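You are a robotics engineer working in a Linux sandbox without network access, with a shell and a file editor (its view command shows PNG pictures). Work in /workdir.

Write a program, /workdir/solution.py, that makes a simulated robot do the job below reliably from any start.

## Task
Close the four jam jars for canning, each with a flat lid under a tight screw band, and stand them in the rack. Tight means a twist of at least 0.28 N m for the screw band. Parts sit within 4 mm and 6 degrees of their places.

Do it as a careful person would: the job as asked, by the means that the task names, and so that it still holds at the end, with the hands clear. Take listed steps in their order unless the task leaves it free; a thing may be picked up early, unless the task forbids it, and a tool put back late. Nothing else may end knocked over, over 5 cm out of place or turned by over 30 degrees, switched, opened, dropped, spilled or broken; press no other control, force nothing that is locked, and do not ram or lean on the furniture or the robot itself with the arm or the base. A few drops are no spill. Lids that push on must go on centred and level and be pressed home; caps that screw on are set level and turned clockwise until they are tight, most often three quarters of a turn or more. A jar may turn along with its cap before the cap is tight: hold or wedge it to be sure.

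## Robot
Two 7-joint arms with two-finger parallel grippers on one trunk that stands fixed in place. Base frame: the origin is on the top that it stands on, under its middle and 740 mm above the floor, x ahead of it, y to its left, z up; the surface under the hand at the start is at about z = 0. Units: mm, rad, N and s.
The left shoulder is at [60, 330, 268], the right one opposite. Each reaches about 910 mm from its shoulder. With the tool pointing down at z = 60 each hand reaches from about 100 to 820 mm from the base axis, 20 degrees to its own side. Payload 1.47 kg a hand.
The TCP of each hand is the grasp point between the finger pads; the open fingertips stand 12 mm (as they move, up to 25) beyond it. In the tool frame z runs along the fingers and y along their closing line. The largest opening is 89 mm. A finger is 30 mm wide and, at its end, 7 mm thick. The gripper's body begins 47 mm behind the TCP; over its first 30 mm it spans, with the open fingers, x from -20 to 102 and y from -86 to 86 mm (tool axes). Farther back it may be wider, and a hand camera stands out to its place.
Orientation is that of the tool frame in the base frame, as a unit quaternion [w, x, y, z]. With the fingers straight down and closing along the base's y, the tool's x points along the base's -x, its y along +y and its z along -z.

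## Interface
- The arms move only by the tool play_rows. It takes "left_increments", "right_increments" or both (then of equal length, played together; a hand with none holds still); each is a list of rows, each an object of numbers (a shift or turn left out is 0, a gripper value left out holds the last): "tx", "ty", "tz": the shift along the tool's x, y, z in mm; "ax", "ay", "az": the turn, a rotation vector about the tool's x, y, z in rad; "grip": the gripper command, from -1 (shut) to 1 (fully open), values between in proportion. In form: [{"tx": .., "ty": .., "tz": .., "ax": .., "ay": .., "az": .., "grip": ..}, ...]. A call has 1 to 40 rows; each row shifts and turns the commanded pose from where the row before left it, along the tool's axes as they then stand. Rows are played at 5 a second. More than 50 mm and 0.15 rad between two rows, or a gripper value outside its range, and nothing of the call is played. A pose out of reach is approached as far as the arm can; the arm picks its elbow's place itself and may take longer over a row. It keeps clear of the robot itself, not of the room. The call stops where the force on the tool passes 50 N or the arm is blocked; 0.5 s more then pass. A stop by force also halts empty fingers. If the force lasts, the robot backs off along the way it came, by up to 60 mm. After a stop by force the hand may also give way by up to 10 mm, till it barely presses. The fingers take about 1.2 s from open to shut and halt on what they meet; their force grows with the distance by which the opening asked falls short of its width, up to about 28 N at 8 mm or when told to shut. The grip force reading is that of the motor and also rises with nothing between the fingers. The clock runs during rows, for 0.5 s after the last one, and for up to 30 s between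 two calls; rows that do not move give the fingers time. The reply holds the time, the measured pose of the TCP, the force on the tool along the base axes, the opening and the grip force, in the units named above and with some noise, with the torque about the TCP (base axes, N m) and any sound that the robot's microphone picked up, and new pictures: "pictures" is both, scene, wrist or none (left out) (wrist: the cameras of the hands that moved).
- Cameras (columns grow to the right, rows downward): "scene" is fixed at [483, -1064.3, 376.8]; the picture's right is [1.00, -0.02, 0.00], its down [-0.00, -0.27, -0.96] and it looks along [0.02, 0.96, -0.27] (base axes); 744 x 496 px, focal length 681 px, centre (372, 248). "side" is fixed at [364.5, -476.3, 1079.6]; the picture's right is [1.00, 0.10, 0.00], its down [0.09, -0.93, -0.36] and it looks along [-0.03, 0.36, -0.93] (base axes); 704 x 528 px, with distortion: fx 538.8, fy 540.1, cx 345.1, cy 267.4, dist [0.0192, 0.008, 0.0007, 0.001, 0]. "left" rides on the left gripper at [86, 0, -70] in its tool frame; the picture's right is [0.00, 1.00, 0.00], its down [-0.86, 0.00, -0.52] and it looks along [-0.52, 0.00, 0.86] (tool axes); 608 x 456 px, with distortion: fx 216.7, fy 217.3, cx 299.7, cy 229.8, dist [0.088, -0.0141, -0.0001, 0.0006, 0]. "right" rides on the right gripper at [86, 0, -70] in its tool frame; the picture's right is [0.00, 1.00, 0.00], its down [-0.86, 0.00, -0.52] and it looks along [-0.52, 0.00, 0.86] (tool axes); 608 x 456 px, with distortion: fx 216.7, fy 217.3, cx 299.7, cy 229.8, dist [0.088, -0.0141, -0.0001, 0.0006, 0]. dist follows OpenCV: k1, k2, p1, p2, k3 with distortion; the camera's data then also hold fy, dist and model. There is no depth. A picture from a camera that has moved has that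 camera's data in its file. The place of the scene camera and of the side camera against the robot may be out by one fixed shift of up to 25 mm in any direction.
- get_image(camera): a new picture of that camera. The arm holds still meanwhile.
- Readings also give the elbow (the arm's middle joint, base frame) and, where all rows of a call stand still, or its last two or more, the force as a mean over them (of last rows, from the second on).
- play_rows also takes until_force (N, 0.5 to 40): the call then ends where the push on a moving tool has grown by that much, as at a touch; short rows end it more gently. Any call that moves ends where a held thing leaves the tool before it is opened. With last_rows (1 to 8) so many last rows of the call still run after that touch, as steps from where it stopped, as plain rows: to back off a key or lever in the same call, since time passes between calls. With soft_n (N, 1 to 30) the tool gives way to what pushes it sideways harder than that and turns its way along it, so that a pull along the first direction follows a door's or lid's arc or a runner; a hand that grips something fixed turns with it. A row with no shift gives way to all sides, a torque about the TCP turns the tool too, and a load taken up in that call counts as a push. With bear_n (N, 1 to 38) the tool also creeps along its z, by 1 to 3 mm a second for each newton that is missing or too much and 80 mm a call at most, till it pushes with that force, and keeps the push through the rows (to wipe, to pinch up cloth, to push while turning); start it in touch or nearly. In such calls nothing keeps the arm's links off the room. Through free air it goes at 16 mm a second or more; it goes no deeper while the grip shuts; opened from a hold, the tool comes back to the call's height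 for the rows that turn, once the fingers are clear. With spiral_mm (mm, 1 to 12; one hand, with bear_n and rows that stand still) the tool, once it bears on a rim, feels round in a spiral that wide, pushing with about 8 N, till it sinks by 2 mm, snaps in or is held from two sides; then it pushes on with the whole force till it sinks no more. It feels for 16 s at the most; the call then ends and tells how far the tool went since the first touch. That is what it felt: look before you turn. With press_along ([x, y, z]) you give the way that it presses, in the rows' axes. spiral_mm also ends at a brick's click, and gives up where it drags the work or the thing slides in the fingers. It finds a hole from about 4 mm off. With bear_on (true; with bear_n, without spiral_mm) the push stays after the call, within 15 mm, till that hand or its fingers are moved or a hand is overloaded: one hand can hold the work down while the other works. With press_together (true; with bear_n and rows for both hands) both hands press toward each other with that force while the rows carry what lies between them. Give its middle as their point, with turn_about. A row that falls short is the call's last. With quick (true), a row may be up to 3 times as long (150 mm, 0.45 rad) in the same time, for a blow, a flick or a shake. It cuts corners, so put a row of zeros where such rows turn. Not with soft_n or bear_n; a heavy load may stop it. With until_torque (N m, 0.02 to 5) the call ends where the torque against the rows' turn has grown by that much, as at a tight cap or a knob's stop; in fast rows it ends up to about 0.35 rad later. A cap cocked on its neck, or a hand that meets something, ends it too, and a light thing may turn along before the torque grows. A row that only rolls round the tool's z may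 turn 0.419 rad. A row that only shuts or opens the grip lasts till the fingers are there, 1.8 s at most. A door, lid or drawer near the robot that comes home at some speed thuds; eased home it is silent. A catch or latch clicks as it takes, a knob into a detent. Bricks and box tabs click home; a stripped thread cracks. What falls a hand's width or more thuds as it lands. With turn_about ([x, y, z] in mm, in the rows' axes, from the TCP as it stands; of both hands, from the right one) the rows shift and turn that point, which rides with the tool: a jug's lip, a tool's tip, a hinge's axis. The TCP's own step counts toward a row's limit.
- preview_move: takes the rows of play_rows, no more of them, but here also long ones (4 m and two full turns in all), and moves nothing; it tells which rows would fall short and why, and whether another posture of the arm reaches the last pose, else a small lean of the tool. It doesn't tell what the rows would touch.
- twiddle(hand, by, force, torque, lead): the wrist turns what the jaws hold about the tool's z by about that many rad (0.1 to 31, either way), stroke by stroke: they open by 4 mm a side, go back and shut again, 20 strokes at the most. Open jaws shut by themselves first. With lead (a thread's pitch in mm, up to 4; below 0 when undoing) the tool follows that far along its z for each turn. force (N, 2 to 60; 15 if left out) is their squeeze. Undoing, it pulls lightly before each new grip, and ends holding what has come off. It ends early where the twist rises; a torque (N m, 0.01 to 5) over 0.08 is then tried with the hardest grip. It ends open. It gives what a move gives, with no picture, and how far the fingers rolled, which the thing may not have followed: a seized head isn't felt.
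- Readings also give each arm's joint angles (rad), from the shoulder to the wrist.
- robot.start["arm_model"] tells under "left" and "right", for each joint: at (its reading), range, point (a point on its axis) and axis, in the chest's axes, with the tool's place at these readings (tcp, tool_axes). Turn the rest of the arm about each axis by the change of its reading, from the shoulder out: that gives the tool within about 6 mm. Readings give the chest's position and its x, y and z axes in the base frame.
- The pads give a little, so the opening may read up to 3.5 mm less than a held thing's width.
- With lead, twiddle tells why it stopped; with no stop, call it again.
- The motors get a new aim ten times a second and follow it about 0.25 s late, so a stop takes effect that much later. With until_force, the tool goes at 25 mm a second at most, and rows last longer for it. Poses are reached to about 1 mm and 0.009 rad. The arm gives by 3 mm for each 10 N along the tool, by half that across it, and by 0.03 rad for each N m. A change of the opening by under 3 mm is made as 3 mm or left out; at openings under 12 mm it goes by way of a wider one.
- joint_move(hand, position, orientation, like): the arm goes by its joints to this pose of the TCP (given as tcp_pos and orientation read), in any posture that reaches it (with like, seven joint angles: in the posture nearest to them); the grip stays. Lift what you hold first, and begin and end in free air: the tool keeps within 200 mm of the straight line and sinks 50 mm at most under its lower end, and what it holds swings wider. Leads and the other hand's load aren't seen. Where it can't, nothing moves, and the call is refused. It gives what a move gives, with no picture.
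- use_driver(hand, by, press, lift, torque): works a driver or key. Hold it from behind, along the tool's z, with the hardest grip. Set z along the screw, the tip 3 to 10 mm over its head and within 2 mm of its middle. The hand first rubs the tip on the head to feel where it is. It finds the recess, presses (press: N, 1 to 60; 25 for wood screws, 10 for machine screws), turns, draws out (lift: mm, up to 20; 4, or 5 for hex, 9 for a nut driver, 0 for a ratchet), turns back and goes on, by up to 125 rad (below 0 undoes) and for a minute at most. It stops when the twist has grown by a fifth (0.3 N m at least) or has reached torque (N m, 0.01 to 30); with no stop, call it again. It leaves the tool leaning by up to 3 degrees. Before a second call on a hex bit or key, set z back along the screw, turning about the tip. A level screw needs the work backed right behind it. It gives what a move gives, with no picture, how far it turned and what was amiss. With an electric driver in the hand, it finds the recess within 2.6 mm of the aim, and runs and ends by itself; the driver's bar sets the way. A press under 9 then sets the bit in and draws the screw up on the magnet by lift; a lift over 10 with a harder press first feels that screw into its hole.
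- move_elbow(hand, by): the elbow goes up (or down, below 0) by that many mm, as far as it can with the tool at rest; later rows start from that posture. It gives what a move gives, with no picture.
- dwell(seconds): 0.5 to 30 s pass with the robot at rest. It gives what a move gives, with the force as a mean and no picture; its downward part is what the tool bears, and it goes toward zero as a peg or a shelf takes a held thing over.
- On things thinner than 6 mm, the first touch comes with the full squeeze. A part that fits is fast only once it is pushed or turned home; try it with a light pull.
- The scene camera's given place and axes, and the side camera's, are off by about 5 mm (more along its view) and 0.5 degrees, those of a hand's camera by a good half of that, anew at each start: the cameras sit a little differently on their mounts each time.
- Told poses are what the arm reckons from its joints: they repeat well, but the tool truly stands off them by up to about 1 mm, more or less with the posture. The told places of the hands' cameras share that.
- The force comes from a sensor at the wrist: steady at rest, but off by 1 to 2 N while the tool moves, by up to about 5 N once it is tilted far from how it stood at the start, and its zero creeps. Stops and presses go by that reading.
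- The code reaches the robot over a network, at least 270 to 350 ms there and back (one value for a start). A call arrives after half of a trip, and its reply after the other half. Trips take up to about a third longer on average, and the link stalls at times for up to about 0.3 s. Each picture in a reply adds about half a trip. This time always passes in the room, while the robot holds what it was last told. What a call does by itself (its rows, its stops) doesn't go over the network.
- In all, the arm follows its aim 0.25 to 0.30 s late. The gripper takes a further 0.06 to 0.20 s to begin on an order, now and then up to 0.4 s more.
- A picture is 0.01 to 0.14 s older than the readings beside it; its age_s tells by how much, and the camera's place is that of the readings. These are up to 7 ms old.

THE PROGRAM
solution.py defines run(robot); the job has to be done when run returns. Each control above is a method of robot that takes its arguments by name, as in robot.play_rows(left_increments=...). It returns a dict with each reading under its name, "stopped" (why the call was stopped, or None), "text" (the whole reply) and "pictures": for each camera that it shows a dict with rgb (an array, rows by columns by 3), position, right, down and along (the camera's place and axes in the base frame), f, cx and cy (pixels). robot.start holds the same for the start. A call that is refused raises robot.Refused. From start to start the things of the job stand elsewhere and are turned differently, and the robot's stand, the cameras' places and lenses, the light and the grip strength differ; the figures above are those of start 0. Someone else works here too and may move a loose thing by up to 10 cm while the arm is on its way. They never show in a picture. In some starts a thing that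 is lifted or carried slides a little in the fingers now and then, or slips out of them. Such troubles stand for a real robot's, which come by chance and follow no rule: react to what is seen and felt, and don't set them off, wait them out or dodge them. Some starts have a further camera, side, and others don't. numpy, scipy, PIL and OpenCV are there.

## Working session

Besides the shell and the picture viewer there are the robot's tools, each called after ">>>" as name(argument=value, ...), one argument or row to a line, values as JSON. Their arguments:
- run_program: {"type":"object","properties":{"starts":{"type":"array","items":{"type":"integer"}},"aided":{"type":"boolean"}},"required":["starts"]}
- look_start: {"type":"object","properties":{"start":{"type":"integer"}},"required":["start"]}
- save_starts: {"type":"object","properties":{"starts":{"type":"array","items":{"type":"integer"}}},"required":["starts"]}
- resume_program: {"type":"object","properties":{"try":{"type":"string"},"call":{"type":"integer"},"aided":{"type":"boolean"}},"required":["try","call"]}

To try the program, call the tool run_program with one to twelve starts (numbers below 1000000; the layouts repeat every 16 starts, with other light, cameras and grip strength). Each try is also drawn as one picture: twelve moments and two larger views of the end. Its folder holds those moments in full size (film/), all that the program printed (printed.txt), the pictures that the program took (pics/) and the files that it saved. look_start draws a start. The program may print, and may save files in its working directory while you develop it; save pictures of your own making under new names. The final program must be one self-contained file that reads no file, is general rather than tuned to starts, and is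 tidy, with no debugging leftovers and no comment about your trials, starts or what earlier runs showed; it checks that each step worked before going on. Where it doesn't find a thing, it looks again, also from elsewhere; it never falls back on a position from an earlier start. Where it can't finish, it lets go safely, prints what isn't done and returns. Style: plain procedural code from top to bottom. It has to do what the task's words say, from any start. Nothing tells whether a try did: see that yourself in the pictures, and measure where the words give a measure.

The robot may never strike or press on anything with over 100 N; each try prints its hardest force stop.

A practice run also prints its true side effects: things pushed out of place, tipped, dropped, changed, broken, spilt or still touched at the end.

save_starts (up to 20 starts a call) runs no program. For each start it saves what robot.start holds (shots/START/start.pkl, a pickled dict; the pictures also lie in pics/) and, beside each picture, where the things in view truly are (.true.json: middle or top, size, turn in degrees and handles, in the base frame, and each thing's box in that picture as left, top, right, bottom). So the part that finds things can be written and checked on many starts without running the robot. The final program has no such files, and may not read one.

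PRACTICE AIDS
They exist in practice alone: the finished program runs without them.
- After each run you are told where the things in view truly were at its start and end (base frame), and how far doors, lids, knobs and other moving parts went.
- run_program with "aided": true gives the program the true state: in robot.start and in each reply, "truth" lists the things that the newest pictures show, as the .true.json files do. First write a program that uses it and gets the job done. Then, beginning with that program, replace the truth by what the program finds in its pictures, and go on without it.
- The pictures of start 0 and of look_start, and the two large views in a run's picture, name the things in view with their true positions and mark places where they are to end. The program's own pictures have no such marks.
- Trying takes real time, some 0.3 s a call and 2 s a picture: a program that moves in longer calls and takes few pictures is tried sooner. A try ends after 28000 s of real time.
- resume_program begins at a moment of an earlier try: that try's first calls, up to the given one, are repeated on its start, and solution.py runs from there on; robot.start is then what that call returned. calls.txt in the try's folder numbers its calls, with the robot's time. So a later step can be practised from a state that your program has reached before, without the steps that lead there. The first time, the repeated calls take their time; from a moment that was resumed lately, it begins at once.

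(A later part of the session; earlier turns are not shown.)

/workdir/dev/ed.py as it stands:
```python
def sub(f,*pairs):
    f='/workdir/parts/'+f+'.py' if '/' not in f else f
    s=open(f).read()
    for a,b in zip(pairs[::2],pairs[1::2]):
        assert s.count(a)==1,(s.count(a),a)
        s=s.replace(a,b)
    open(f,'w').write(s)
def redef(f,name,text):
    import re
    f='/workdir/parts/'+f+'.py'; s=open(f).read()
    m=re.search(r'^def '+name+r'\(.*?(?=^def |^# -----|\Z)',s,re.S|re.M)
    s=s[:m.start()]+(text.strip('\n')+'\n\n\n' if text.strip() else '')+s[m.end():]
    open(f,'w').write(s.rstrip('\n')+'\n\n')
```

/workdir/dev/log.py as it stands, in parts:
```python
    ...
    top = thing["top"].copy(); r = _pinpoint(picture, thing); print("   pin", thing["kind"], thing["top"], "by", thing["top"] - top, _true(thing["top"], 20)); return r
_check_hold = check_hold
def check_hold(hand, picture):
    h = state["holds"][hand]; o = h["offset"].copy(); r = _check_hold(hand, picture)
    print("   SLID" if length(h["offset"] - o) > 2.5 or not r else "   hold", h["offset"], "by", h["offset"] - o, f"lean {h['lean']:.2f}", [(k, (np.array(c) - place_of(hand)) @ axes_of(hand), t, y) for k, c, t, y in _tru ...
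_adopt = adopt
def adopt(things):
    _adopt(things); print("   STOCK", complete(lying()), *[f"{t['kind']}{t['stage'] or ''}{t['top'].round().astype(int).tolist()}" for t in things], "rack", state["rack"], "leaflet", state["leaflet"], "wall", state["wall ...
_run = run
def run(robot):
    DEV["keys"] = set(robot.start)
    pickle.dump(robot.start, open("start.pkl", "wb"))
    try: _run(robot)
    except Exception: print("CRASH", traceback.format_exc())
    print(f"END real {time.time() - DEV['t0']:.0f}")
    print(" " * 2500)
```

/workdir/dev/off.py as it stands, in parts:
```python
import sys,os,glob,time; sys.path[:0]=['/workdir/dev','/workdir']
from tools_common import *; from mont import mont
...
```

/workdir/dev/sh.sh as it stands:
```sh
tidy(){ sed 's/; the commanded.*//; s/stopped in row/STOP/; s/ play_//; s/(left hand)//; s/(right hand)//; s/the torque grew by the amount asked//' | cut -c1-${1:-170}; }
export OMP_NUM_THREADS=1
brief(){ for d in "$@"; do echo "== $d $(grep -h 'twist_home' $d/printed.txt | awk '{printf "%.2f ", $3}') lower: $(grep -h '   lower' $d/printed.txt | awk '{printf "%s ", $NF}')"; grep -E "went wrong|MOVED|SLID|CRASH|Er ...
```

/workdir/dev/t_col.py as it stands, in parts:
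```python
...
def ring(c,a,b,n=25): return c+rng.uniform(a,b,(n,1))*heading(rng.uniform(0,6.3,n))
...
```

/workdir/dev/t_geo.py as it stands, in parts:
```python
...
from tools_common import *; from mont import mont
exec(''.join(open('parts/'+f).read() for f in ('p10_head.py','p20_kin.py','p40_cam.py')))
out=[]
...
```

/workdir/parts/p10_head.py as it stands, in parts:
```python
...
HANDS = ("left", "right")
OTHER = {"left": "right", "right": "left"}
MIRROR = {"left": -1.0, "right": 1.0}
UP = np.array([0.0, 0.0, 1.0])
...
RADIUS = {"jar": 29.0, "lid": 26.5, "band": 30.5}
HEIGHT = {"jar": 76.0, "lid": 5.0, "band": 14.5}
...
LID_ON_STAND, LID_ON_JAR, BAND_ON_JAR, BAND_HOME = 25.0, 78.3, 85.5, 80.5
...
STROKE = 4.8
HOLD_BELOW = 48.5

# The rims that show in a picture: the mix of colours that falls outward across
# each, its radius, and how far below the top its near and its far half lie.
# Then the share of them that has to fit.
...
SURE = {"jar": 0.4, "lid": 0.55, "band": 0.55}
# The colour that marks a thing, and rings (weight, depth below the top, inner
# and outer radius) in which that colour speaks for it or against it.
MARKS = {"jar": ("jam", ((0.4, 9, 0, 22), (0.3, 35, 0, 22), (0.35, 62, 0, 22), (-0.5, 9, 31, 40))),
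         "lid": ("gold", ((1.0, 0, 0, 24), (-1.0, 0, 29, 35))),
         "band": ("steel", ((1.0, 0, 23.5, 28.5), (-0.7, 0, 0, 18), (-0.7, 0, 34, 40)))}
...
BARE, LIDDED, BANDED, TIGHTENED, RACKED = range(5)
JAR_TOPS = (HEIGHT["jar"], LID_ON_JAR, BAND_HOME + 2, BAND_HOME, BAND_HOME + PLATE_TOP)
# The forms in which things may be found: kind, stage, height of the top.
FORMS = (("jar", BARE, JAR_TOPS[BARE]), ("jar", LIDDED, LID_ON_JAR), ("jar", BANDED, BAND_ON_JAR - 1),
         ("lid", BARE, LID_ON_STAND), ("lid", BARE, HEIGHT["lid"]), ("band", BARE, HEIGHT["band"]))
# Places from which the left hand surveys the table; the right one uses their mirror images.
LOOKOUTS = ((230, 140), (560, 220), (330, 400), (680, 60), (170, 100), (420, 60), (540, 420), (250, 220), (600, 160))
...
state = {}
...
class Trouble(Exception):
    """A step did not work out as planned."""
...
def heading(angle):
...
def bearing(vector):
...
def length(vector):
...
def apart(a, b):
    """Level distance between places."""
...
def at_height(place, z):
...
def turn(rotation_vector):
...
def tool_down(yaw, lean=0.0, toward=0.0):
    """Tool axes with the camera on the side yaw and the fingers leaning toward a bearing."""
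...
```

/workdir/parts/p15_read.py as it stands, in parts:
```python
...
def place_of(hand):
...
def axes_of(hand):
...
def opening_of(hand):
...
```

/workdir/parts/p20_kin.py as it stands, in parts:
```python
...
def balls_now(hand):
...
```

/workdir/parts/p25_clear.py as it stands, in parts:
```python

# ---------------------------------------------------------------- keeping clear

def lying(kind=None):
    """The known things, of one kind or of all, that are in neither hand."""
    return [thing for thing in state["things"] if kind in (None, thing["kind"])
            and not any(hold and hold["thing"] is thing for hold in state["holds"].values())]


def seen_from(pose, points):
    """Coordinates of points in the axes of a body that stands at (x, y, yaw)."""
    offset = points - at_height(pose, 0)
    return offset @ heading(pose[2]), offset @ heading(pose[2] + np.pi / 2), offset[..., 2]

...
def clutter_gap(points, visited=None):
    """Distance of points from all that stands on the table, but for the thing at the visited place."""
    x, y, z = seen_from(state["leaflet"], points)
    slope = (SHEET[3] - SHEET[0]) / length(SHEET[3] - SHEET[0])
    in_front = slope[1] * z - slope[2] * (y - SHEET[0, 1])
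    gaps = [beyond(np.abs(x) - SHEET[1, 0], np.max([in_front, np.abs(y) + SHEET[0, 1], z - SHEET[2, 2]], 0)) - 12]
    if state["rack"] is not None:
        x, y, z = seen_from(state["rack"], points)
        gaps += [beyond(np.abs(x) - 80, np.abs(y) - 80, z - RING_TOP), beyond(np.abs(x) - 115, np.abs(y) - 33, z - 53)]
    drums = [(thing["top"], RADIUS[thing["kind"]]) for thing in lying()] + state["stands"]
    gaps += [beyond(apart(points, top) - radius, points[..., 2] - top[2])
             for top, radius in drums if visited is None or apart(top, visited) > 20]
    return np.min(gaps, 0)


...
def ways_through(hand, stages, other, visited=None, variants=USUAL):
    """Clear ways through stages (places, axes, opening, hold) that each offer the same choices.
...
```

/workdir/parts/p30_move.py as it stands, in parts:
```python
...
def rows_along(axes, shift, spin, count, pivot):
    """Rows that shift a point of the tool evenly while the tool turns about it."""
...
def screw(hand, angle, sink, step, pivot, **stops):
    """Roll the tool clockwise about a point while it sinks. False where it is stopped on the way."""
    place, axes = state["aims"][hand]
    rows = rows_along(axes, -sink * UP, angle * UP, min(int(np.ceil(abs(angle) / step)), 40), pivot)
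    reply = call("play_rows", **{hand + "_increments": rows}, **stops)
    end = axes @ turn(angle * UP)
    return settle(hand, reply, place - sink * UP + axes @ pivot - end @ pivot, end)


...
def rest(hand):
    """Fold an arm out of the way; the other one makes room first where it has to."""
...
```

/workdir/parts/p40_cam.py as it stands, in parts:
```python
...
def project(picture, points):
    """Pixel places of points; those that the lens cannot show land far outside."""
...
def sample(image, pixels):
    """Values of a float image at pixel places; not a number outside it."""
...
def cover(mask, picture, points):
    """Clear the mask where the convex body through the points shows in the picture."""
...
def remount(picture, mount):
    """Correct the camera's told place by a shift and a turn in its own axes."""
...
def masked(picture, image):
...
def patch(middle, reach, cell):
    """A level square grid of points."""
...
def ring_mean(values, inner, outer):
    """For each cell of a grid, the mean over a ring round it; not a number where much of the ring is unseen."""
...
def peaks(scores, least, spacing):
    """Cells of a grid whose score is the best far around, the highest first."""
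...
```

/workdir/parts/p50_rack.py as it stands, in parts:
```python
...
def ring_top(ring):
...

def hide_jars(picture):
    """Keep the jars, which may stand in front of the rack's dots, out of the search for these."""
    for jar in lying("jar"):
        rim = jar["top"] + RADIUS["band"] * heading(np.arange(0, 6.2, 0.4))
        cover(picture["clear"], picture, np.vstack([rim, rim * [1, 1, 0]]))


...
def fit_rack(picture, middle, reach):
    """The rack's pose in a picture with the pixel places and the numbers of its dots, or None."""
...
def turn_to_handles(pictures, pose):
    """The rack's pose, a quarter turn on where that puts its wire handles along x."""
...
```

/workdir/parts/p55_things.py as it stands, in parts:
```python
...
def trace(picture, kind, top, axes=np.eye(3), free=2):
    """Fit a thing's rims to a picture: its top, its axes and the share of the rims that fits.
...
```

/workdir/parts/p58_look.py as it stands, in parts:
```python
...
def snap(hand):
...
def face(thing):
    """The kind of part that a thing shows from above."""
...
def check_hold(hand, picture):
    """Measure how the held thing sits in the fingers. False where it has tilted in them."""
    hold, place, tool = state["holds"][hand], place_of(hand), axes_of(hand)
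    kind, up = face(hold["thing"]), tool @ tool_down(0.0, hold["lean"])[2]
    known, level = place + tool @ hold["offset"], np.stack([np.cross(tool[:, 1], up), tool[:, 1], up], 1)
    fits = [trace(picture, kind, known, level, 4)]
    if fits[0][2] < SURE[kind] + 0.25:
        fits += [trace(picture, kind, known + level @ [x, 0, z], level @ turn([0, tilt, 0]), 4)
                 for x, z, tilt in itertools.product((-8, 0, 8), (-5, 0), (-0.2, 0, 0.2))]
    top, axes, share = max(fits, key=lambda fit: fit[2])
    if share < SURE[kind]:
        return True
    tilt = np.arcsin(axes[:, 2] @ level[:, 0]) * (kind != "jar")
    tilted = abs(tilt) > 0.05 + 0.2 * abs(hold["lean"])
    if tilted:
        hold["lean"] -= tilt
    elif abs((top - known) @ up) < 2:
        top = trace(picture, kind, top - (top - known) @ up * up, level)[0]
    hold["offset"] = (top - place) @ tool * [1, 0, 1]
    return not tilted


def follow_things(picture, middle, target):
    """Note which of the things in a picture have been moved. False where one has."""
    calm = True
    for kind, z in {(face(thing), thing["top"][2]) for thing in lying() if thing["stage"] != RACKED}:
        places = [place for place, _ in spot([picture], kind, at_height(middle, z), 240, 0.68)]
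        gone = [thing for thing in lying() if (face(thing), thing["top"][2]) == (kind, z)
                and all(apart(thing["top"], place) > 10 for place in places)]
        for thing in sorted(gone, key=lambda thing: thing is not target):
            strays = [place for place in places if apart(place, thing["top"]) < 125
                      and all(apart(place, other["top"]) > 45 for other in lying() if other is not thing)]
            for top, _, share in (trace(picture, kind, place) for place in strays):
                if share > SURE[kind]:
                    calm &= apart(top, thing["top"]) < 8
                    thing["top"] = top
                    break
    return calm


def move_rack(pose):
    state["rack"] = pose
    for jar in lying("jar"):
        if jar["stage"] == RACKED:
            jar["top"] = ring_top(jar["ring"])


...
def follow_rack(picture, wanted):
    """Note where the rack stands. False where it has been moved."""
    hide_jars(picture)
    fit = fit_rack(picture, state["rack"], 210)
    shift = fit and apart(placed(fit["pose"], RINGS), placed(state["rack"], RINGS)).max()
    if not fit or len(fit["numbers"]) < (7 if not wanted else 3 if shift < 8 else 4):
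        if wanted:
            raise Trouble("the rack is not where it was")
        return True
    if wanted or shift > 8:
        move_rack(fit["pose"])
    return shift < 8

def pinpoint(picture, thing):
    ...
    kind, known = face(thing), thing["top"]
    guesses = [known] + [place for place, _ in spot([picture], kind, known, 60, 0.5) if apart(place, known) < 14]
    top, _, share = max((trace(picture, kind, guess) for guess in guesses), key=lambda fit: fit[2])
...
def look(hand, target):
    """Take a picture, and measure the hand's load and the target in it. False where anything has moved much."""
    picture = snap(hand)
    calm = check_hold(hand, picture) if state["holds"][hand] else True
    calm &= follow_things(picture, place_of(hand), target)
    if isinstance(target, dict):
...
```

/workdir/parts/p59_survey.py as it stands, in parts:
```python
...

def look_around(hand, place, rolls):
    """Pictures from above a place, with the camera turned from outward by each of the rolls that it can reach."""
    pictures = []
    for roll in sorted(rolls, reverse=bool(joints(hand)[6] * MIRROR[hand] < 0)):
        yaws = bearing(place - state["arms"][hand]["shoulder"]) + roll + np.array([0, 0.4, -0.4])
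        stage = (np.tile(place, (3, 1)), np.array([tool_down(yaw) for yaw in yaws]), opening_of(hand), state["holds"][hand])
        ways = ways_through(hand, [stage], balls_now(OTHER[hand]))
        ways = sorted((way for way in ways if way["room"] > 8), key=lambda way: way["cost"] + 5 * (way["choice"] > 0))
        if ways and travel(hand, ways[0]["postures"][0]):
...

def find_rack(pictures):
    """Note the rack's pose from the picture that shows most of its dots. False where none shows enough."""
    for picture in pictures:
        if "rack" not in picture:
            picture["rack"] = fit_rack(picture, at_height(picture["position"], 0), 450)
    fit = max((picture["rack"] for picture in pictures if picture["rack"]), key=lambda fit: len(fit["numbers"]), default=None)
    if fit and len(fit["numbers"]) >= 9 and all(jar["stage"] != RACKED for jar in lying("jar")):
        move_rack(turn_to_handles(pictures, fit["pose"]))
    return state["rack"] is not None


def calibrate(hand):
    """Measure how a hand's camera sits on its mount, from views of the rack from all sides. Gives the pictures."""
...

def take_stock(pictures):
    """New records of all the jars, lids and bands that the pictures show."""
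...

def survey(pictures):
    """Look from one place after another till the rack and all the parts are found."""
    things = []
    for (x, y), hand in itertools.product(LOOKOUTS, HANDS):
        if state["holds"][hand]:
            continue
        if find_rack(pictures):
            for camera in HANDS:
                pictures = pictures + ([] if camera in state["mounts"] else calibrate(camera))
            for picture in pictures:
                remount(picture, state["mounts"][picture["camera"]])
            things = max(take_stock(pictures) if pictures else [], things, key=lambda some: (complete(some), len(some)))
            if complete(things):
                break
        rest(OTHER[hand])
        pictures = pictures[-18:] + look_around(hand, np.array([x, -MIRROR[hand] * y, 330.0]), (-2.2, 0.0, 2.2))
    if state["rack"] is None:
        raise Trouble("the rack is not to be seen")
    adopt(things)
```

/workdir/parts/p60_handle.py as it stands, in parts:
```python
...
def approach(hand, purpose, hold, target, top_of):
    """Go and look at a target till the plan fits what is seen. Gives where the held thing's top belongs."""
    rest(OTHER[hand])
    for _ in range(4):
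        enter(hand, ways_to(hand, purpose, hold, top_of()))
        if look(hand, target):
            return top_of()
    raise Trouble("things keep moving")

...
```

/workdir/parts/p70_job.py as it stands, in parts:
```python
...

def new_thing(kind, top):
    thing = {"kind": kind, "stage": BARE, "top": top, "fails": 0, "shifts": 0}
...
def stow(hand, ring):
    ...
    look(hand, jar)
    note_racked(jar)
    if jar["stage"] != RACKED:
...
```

```bash
cd /workdir && source dev/sh.sh
cat > dev/t_drift.py <<'E'
import re,sys,glob,numpy as np
np.set_printoptions(precision=1,suppress=True)
num=lambda s:np.array(re.findall(r'-?\d+\.?\d*',s),float)
A=[]
for f in sys.argv[1:]:
    L=open(f+'/printed.txt').read().split('\n'); off=None; ctx=''
    for i,l in enumerate(L):
        if re.match(r'[A-Z_]+ ',l): ctx=l.split()[0]
        m=re.match(r'   (hold|SLID) (\[.*?\])',l)
        if m: off=num(m[2])
        m=re.match(r'   lower (\[.*?\]) -> (\S+)',l)
        if m and ctx in('PUT_LID','RUN_BAND_DOWN','STOW') and 'force3.5' in L[i-1]:
            P=[num(re.search(r'p=(\[.*?\])',L[i-k])[1]) for k in (3,2,1)]; yaw=np.radians(float(re.search(r'yaw=(\S+)',L[i-1])[1]))
            low=num(m[1])[:2]-off[0]*np.array([np.cos(yaw),np.sin(yaw)])
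            d=np.concatenate([p[:2]-low for p in P])
            if abs(d).max()<3: A.append(d)
A=np.array(A); print(len(A),'rms',np.sqrt((A**2).mean(0)).round(2).tolist(),'mean',A.mean(0).round(2).tolist())
a=A[:,2:4].ravel(); b=A[:,4:].ravel(); print('slope',a@b/(a@a),'resid',np.std(b-a*(a@b/(a@a))))
E
python dev/t_drift.py runs/010_start3{2,4,6,7,8,9}; grep -A22 -m2 "^PUT_LID" runs/010_start32/printed.txt | tidy 210 | head -24;  grep -A14  "^PUT_LID" runs/010_start3[4679]/printed.txt | grep "   pin" | sed 's/.*txt-//' | cut -c1-190
```

```text
84 rms [0.47, 0.49, 0.43, 0.37, 0.6, 0.5] mean [0.04, -0.03, 0.01, -0.07, 0.15, -0.03]
slope 0.8826921363010768 resid 0.4130863345773092
PUT_LID right jar[ 617. -225.   76.] (real 112)
  [45] r joint t=90.7 p=[567.0, -221.8, 134.8] yaw=-3 F=[0.0, 0.2, -0.1] Tz=0.0 w=52.8  
  [47] picture p016 right
   hold [-1.2  0.  17. ] by [-1.7  0.   0. ] lean 0.00 [('lid', array([-1. ,  0.3, 19.8]), 0, -42.0)]
   pin jar [ 619.6 -222.2   76. ] by [2.6 2.8 0. ] [('jar', [619.0, -222.0, 38.0], 0, 120.0)]
  [48] r x4 t=93.6 p=[620.9, -222.9, 134.8] yaw=-3 F=[-0.2, 0.3, 0.3] Tz=-0.01 w=52.8  
  [49] r x7 force5 t=96.0 p=[620.6, -222.7, 103.3] yaw=-3 F=[-0.1, 0.1, 0.1] Tz=0.0 w=52.8  
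  [50] r x11 force3.5 t=98.8 p=[621.1, -222.6, 95.5] yaw=-3 F=[-0.3, 0.3, 0.5] Tz=0.0 w=52.8 STOP 10 : F
   lower [ 619.6 -222.2   78.3] -> 0.2
  [51] r grip0.57 t=100.3 p=[621.1, -222.6, 95.4] yaw=-3 F=[-0.17, 0.18, 0.11] Tz=0.0 w=69.6  
  [52] r x3 t=101.8 p=[620.2, -222.9, 153.1] yaw=-3 F=[-0.1, -0.1, 0.0] Tz=-0.01 w=69.6  
  [53] picture p017 right
   pin lid [ 620.6 -223.4   78.3] by [ 1.  -1.2  0. ] [('jar', [619.0, -222.0, 38.0], 0, 120.0), ('lid', [621.0, -223.0, 76.0], 0, -41.0)]
TAKE right band[ 593.  -414.    14.5] 0.0 (real 132)
  [54] r grip0.71 t=105.7 p=[620.2, -222.9, 152.8] yaw=-3 F=[-0.12, -0.03, 0.17] Tz=-0.01 w=75.7  
  [55] r joint t=108.1 p=[593.9, -412.4, 134.6] yaw=-37 F=[-0.1, 0.2, 0.0] Tz=-0.01 w=75.7  
  [57] picture p018 right
   pin band [ 594.8 -415.6   14.5] by [ 1.8 -1.6  0. ] [('band', [595.0, -415.0, 7.0], 0, 139.0)]
  [58] r x3 force6 t=114.1 p=[594.6, -415.3, 57.8] yaw=-37 F=[-0.2, -0.1, 0.0] Tz=-0.01 w=75.7  
  [59] r x9 force6 t=116.8 p=[595.0, -415.7, 22.7] yaw=-37 F=[-0.2, 0.2, 0.1] Tz=0.0 w=75.7  
  [60] r grip-1.00 t=119.1 p=[595.0, -415.7, 22.6] yaw=-37 F=[-0.19, 0.22, 0.26] Tz=0.0 w=60.3  
  [61] r x6 t=121.2 p=[594.6, -415.8, 135.3] yaw=-37 F=[-0.1, 0.0, -0.4] Tz=0.0 w=60.3  
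RUN_BAND_DOWN right jar[ 620.6 -223.4   78.3] (real 154)
--
   pin jar [ 344.4 -150.6   76. ] by [-1.  -0.2  0. ] [('jar', [344.0, -150.0, 38.0], 0, 87.0)]
   pin lid [ 345.  -151.4   78.3] by [ 0.6 -0.8  0. ] [('lid', [344.0, -151.0, 76.0], 0, 160.0), ('jar', [344.0, -150.0, 38.0], 0, 87.0)]
   pin jar [447.6 328.7  76. ] by [ 3.4 -3.1  0. ] [('jar', [447.0, 329.0, 38.0], 0, 33.0)]
   pin lid [447.5 327.9  78.3] by [-0.1 -0.8  0. ] [('lid', [447.0, 328.0, 76.0], 0, -104.0), ('jar', [447.0, 329.0, 38.0], 0, 33.0)]
   pin jar [750. 346.  76.] by [7. 1. 0.] [('jar', [750.0, 346.0, 38.0], 0, -159.0)]
   pin lid [750.6 345.9  78.3] by [ 0.6 -0.   0. ] [('jar', [750.0, 346.0, 38.0], 0, -159.0), ('lid', [750.0, 346.0, 76.0], 0, -75.0)]
   pin jar [286.  283.6  76. ] by [ 2.  -1.4  0. ] [('jar', [285.0, 284.0, 38.0], 0, 55.0)]
   pin lid [286.  283.5  78.3] by [ 0.1 -0.1  0. ] [('jar', [285.0, 284.0, 38.0], 0, 55.0), ('lid', [286.0, 284.0, 76.0], 0, -37.0)]
   pin jar [ 357.  -211.4   76. ] by [-2.8 -1.3  0. ] [('jar', [357.0, -211.0, 38.0], 0, -149.0)]
   pin lid [ 357.5 -212.1   78.3] by [ 0.5 -0.7  0. ] [('lid', [357.0, -211.0, 76.0], 0, -47.0), ('jar', [357.0, -211.0, 38.0], 0, -149.0)]
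   pin jar [210.6  68.6  76. ] by [-1.4 -0.4  0. ] [('jar', [210.0, 68.0, 38.0], 0, 113.0)]
   pin lid [210.4  68.6  78.3] by [-0.2 -0.   0. ] [('jar', [210.0, 68.0, 38.0], 0, 113.0), ('lid', [210.0, 69.0, 76.0], 0, -118.0)]
   pin jar [605. -90.  76.] by [3. 0. 0.] [('jar', [605.0, -89.0, 38.0], 0, -88.0)]
   pin lid [603.4 -90.7  78.3] by [-1.5 -0.7  0. ] [('jar', [605.0, -89.0, 38.0], 0, -88.0), ('lid', [604.0, -90.0, 76.0], 0, -29.0)]
   pin jar [574.6  42.7  76. ] by [-6.8  3.2  0. ] [('jar', [574.0, 42.0, 38.0], 0, 17.0)]
   pin lid [574.4  42.5  78.3] by [-0.3 -0.1  0. ] [('jar', [574.0, 42.0, 38.0], 0, 17.0), ('lid', [574.0, 42.0, 76.0], 0, 40.0)]
   pin jar [268.9  62.7  76. ] by [-0.4  2.2  0. ] [('jar', [269.0, 62.0, 38.0], 0, 28.0)]
   pin lid [268.9  62.6  78.3] by [-0.  -0.1  0. ] [('jar', [269.0, 62.0, 38.0], 0, 28.0), ('lid', [269.0, 63.0, 76.0], 0, -3.0)]
   pin jar [447.  -53.7  76. ] by [-2.   0.3  0. ] [('jar', [447.0, -54.0, 38.0], 0, -122.0)]
   pin lid [446.7 -52.6  78.3] by [-0.3  1.1  0. ] [('jar', [447.0, -54.0, 38.0], 0, -122.0), ('lid', [446.0, -53.0, 76.0], 0, -25.0)]
   pin jar [273.8 163.   76. ] by [-1.2  1.8  0. ] [('jar', [274.0, 163.0, 38.0], 0, 56.0)]
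   pin lid [274.1 162.6  78.3] by [ 0.3 -0.4  0. ] [('jar', [274.0, 163.0, 38.0], 0, 56.0), ('lid', [274.0, 162.0, 76.0], 0, -52.0)]
   pin jar [ 484.  -214.7   76. ] by [-0.1  0.1  0. ] [('jar', [484.0, -216.0, 38.0], 0, 88.0)]
   pin lid [ 484.4 -214.9   78.3] by [ 0.4 -0.2  0. ] [('lid', [484.0, -215.0, 76.0], 0, -84.0), ('jar', [484.0, -216.0, 38.0], 0, 88.0)]
   pin jar [ 279.1 -338.4   76. ] by [-1.9  0.6  0. ] [('jar', [279.0, -339.0, 38.0], 0, 25.0)]
   pin lid [ 277.8 -337.7   78.3] by [-1.3  0.7  0. ] [('jar', [279.0, -339.0, 38.0], 0, 25.0), ('lid', [278.0, -338.0, 76.0], 0, 8.0)]
   pin jar [ 448.8 -360.9   76. ] by [-0.2  2.1  0. ] [('jar', [449.0, -362.0, 38.0], 0, 173.0)]
   pin lid [ 448.9 -361.8   78.3] by [ 0.1 -0.9  0. ] [('lid', [449.0, -362.0, 76.0], 0, -86.0), ('jar', [449.0, -362.0, 38.0], 0, 173.0)]
   pin jar [ 572.2 -271.9   76. ] by [0.2 4.1 0. ] [('jar', [572.0, -272.0, 38.0], 0, -25.0)]
   pin lid [ 572.1 -271.3   78.3] by [-0.1  0.6  0. ] [('lid', [572.0, -272.0, 76.0], 0, -41.0), ('jar', [572.0, -272.0, 38.0], 0, -25.0)]
   pin jar [236.2 135.3  76. ] by [-5.8  3.3  0. ] [('jar', [236.0, 136.0, 38.0], 0, 122.0)]
```

```bash
cd /workdir && source dev/sh.sh && cp -r parts /tmp/parts_010
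cat > /tmp/e1.py <<'E'
import sys; sys.path.insert(0,'/workdir/dev')
from ed import *
sub('p10_head','''# The forms in which things may be found: kind, stage, height of the top.
FORMS = (("jar", BARE, JAR_TOPS[BARE]), ("jar", LIDDED, LID_ON_JAR), ("jar", BANDED, BAND_ON_JAR - 1),
         ("lid", BARE, LID_ON_STAND), ("lid", BARE, HEIGHT["lid"]), ("band", BARE, HEIGHT["band"]))
''','''NEXT_PART = {BARE: "lid", LIDDED: "band"}
''','''HOLD_BELOW = 48.5
''','''HOLD_BELOW = 48.5
# How far a thing that has caught on its way down is shifted toward the side on which it rests.
NUDGE = {"jar": -2.0, "lid": -1.0, "band": 1.3}
''')
redef('p25_clear','lying','''
def lying(kind=None):
    """The things, of one kind or of all, that have been found and are in neither hand."""
    return [thing for thing in state["things"] if kind in (None, thing["kind"]) and thing["found"]
            and not any(hold and hold["thing"] is thing for hold in state["holds"].values())]


def missing():
    return [thing for thing in state["things"] if not thing["found"]]
''')
sub('p25_clear','for thing in lying()] + state["stands"]','for thing in lying() + missing()] + state["stands"]')
sub('p30_move','''    place, axes = state["aims"][hand]
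    rows = rows_along(axes, -sink''','''    (place, axes), pivot = state["aims"][hand], pivot * [1, 0, 0]
    rows = rows_along(axes, -sink''')
redef('p50_rack','hide_jars','''
def drum(thing, margin):
    """Points on an upright drum round a thing, from its top down to the table."""
    rim = thing["top"] + (RADIUS[thing["kind"]] + margin) * heading(np.arange(0, 6.2, 0.4))
    return np.vstack([rim, rim * [1, 1, 0]])


def hide_jars(picture):
    """Keep the jars, which may stand in front of the rack's dots, out of the search for these."""
    for jar in lying("jar"):
        cover(picture["clear"], picture, drum(jar, 1.5))
''')
redef('p55_things','spot','''
def spot(pictures, kind, middle, reach, least, doubt=0.03):
    """Places at the height of middle at which the top of such a thing seems to be, with their scores.

    Steep views count most; where the views add up to less than doubt, the score is lowered.
    """
    cell, (colour, rings) = 3.0 if reach > 300 else 1.5, MARKS[kind]
    grid = patch(middle, reach, cell)
    total, weights = np.zeros((2, *grid.shape[:2]))
    for picture in pictures:
        image, rays = masked(picture, picture[colour]), picture["position"] - grid
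        layers = {depth: sample(image, project(picture, grid - depth * UP)) for depth in {ring[1] for ring in rings}}
        scores = sum(share * ring_mean(layers[depth], inner / cell, outer / cell) for share, depth, inner, outer in rings)
        steepness = np.isfinite(scores) * (rays[..., 2] / length(rays)) ** 4
        total, weights = total + steepness * np.nan_to_num(scores), weights + steepness
    scores = total / np.maximum(weights, doubt)
    return [(grid[cell], scores[cell]) for cell in peaks(scores, least, 30 / cell)]
''')
redef('p58_look','check_hold','''
def check_hold(hand, picture):
    """Measure how a held lid or band sits in the fingers. False where it has tilted much in them."""
    hold, place, tool = state["holds"][hand], place_of(hand), axes_of(hand)
    kind, up = face(hold["thing"]), tool @ tool_down(0.0, hold["lean"])[2]
    known, level = place + tool @ hold["offset"], np.stack([np.cross(tool[:, 1], up), tool[:, 1], up], 1)
    fits = [trace(picture, kind, known, level, 4)]
    if fits[0][2] < SURE[kind] + 0.25:
        fits += [trace(picture, kind, known + level @ [x, 0, z], level @ turn([0, tilt, 0]), 4)
                 for x, z, tilt in itertools.product((-8, 0, 8), (-5, 0), (-0.2, 0, 0.2))]
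    top, axes, share = max(fits, key=lambda fit: fit[2])
    if share < SURE[kind]:
        return True
    tilt, sunk = np.arcsin(axes[:, 2] @ level[:, 0]) - SEEMING_TILT[kind], (known - top) @ up
    if hold["lean"] > 0.3 or kind == "lid" and abs(tilt) < 0.05 and abs(sunk) < 2:
        top, tilt = trace(picture, kind, top + sunk * up, level)[0], 0.0
    hold.update(offset=(top - place) @ tool, lean=hold["lean"] - tilt)
    return abs(tilt) < 0.1
''')
sub('p10_head','''# The colour that marks''','''# How much a level thing in the fingers seems to be tilted, as the camera sees its rounded edge aslant.
SEEMING_TILT = {"lid": 0.009, "band": -0.01}
# The colour that marks''')
sub('p58_look','all(apart(thing["top"], place) > 10 for place in places)]','all(apart(thing["top"], place) > (22 if kind == "jar" else 10) for place in places)]',
'if apart(place, known) < 14]','if apart(place, known) < 28]',
'''    if share < SURE[kind]:
        raise Trouble(f"the {thing['kind']} is not''','''    if share < SURE[kind]:
        thing["found"] = False
        raise Trouble(f"the {thing['kind']} is not''',
'''    picture = snap(hand)
    calm = check_hold(hand, picture) if state["holds"][hand] else True
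''','''    picture, hold = snap(hand), state["holds"][hand]
    calm = check_hold(hand, picture) if hold and face(hold["thing"]) != "jar" else True
''')
redef('p58_look','note_racked','')
E
python /tmp/e1.py
```

```text
(no output)
```

```bash
cd /workdir && source dev/sh.sh && cat > /tmp/e2.py <<'E'
import sys; sys.path.insert(0,'/workdir/dev')
from ed import *
sub('p59_survey','''def look_around(hand, place, rolls):
    """Pictures from above a place, with the camera turned from outward by each of the rolls that it can reach."""
    pictures = []
''','''def handiest(place):
    return sorted(HANDS, key=lambda hand: abs(apart(place, state["arms"][hand]["shoulder"]) - 450))


def toward(hand, place, z):
    """The point at a height that lies as nearly above a place as the hand gets with ease."""
    shoulder = state["arms"][hand]["shoulder"]
    reach = np.clip(apart(place, shoulder), 320, 740 - 0.85 * z)
    return at_height(shoulder + reach * heading(bearing(place - shoulder)), z)


def look_around(hand, place, rolls):
    """Pictures from a place, with the camera turned from outward by each of the rolls that it can reach."""
    rest(OTHER[hand])
    hold, pictures = state["holds"][hand], []
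''','''        stage = (np.tile(place, (3, 1)), np.array([tool_down(yaw) for yaw in yaws]), opening_of(hand), state["holds"][hand])
        ways = ways_through(hand, [stage], balls_now(OTHER[hand]))
''','''        axes = np.array([tool_down(yaw, hold["lean"] if hold else 0.0, yaw) for yaw in yaws])
        ways = ways_through(hand, [(np.tile(place, (3, 1)), axes, opening_of(hand), hold)], balls_now(OTHER[hand]))
''','''    rest(OTHER[hand])
    shoulder = state["arms"][hand]["shoulder"]
    for z, farthest in ((150, 620), (220, 540), (320, 480)):
        place = shoulder + np.clip(apart(state["rack"], shoulder), 320, farthest) * heading(bearing(state["rack"] - shoulder))
        pictures = look_around(hand, at_height(place, z), (-2.35, -0.8, 0.8, 2.35))
''','''    for z in (150, 220, 320):
        pictures = look_around(hand, toward(hand, state["rack"], z), (-2.35, -0.8, 0.8, 2.35))
''')
redef('p59_survey','find_rack','''
def find_rack(pictures):
    """Note the rack's pose from the picture that shows most of its dots, where one shows enough."""
    for picture in pictures:
        if "rack" not in picture:
            picture["rack"] = (fit_rack(picture, at_height(picture["position"], 0), 450) if state["rack"] is None
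                               else fit_rack(picture, state["rack"], 260))
    fits = sorted((picture["rack"] for picture in pictures if picture["rack"]), key=lambda fit: -len(fit["numbers"]))
    if fits and len(fits[0]["numbers"]) >= max(9 - 2 * len(racked()), 4):
        move_rack(fits[0]["pose"] if racked() else turn_to_handles(pictures, fits[0]["pose"]))
''')
redef('p59_survey','take_stock','''
def levels(thing):
    """The heights at which a thing's top may be found; the last one is that on the bare table."""
    if thing["kind"] == "jar":
        return (JAR_TOPS[thing["stage"]],)
    return (LID_ON_STAND, HEIGHT["lid"]) if thing["kind"] == "lid" else (HEIGHT["band"],)


def wipe(pictures, things):
    """Take the colours of things out of the pictures, so that they cannot pass for other things."""
    for picture, thing in itertools.product(pictures, things):
        for kind in MARKS if thing["kind"] == "jar" else [thing["kind"]]:
            cover(picture[MARKS[kind][0]], picture, drum(thing, 4))


def take_stock(pictures):
    """Give the missing things the places at which the pictures show their like, the plainest first."""
    normal, distance = state["wall"]
    for picture in pictures:
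        remount(picture, state["mounts"][picture["camera"]])
    wipe(pictures, lying())
    sightings = [(score, kind, top) for kind, z in {(face(thing), z) for thing in missing() for z in levels(thing)}
                 for top, score in spot(pictures, kind, np.array([350, 0, z]), 720, 0.62, 0.3) if top @ normal < distance]
    for _, kind, top in sorted(sightings, key=lambda sighting: -sighting[0]):
        alike = [thing for thing in missing() if face(thing) == kind and top[2] in levels(thing)]
        if (alike and all(apart(top, thing["top"]) > 35 for thing in lying())
                and any(apart(place, top) < 10 for place, _ in spot(pictures, kind, top, 54, 0.55, 0.3))):
            thing = min(alike, key=lambda thing: apart(thing["top"], top))
            thing.update(top=top, found=True)
            wipe(pictures, [thing])
            if top[2] == LID_ON_STAND:
                state["stands"].append((at_height(top, LID_ON_STAND - HEIGHT["lid"]), 28))
            else:
                state["footprints"].append(top)
''')
redef('p59_survey','adopt','')
redef('p59_survey','complete','')
redef('p59_survey','survey','''
def survey(pictures):
    """Look from one place after another, first near what has got lost, till the rack and all the things are found."""
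    lost = [thing["top"] for thing in missing() if thing["top"].any()]
    if state["rack"] is not None and not state["rack found"]:
        lost.insert(0, state["rack"])
    lookouts = [(hand, toward(hand, place, 250)) for place in lost for hand in handiest(place)]
    if state["searches"]:
        lookouts += [(hand, np.array([x, -MIRROR[hand] * y, 330.0])) for x, y in LOOKOUTS for hand in HANDS]
    for hand, place in lookouts:
        if (missing() or not state["rack found"]) and not state["holds"][OTHER[hand]]:
            pictures = pictures[-18:] + look_around(hand, place, (-2.2, 0.0, 2.2))
            if not state["rack found"]:
                find_rack(pictures)
            if state["rack"] is not None:
                for camera in HANDS:
                    pictures += [] if camera in state["mounts"] else calibrate(camera)
                take_stock(pictures)
    if state["rack"] is None:
        state["searches"] = max(state["searches"] - 1, 0)
        raise Trouble("the rack is not to be seen")


def search_again():
    """Have the table searched once more. A jar that does not show as it should may have lost its topmost part."""
    state["searches"] -= 1
    for jar in missing():
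        if jar["stage"] in (LIDDED, BANDED):
            jar["stage"] -= 1
            state["things"].append(new_thing(NEXT_PART[jar["stage"]], jar["top"], False))
    survey([])


def check_rack():
    """Take a last look at the jars in the rack."""
    unseen = racked()
    for hand in handiest(state["rack"]):
        if unseen:
            pictures = look_around(hand, toward(hand, state["rack"], 240), (0.0, 2.4))
            sightings = spot(pictures, "band", at_height(state["rack"], JAR_TOPS[RACKED]), 150, 0.6)
            unseen = [jar for jar in unseen if all(apart(top, jar["top"]) > 8 for top, _ in sightings)]
    for jar in unseen:
        jar.update(stage=TIGHTENED, found=False)
    if unseen:
        raise Trouble("not all jars are seen in their rings")
''')
sub('p25_clear','''def missing():
    return [thing for thing in state["things"] if not thing["found"]]
''','''def missing():
    return [thing for thing in state["things"] if not thing["found"]]


def racked():
    return [jar for jar in lying("jar") if jar["stage"] == RACKED]


# ---------------------------------------------------------------- keeping clear
#X''','''# ---------------------------------------------------------------- keeping clear

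def lying(''','''# ---------------------------------------------------------------- what is known of the things

def new_thing(kind, top, found=True):
    """The record of a thing. For a jar, skew is how far its lid lies off its middle."""
    return {"kind": kind, "stage": BARE, "top": top, "found": found, "skew": np.zeros(3), "askew": False,
            "fails": 0, "shifts": 0}


def forget(thing):
    state["things"] = [known for known in state["things"] if known is not thing]


def lying(''','\n#X\n\n','\n\n')
sub('p58_look','''    state["rack"] = pose
    for jar in lying("jar"):
        if jar["stage"] == RACKED:
            jar["top"] = ring_top(jar["ring"])
''','''    state.update({"rack": pose, "rack found": True})
    for jar in racked():
        jar["top"] = ring_top(jar["ring"])
''','''        if wanted:
            raise''','''        if wanted:
            state["rack found"] = False
            raise''')
redef('p70_job','new_thing',''); redef('p70_job','forget','')
E
python /tmp/e2.py; sed -n 1,35p parts/p25_clear.py; grep -n -m3 joint_move runs/010_start39/calls.txt | cut -c1-400
```

```text
# ---------------------------------------------------------------- what is known of the things

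def new_thing(kind, top, found=True):
    """The record of a thing. For a jar, skew is how far its lid lies off its middle."""
    return {"kind": kind, "stage": BARE, "top": top, "found": found, "skew": np.zeros(3), "askew": False,
            "fails": 0, "shifts": 0}


def forget(thing):
    state["things"] = [known for known in state["things"] if known is not thing]


def lying(kind=None):
    """The things, of one kind or of all, that have been found and are in neither hand."""
    return [thing for thing in state["things"] if kind in (None, thing["kind"]) and thing["found"]
            and not any(hold and hold["thing"] is thing for hold in state["holds"].values())]


def missing():
    return [thing for thing in state["things"] if not thing["found"]]


def racked():
    return [jar for jar in lying("jar") if jar["stage"] == RACKED]


# ---------------------------------------------------------------- keeping clear

def seen_from(pose, points):
    """Coordinates of points in the axes of a body that stands at (x, y, yaw)."""
    offset = points - at_height(pose, 0)
    return offset @ heading(pose[2]), offset @ heading(pose[2] + np.pi / 2), offset[..., 2]


17:17 27.8 s joint_move
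18:18 29.5 s joint_move
20:20 32.8 s joint_move
```

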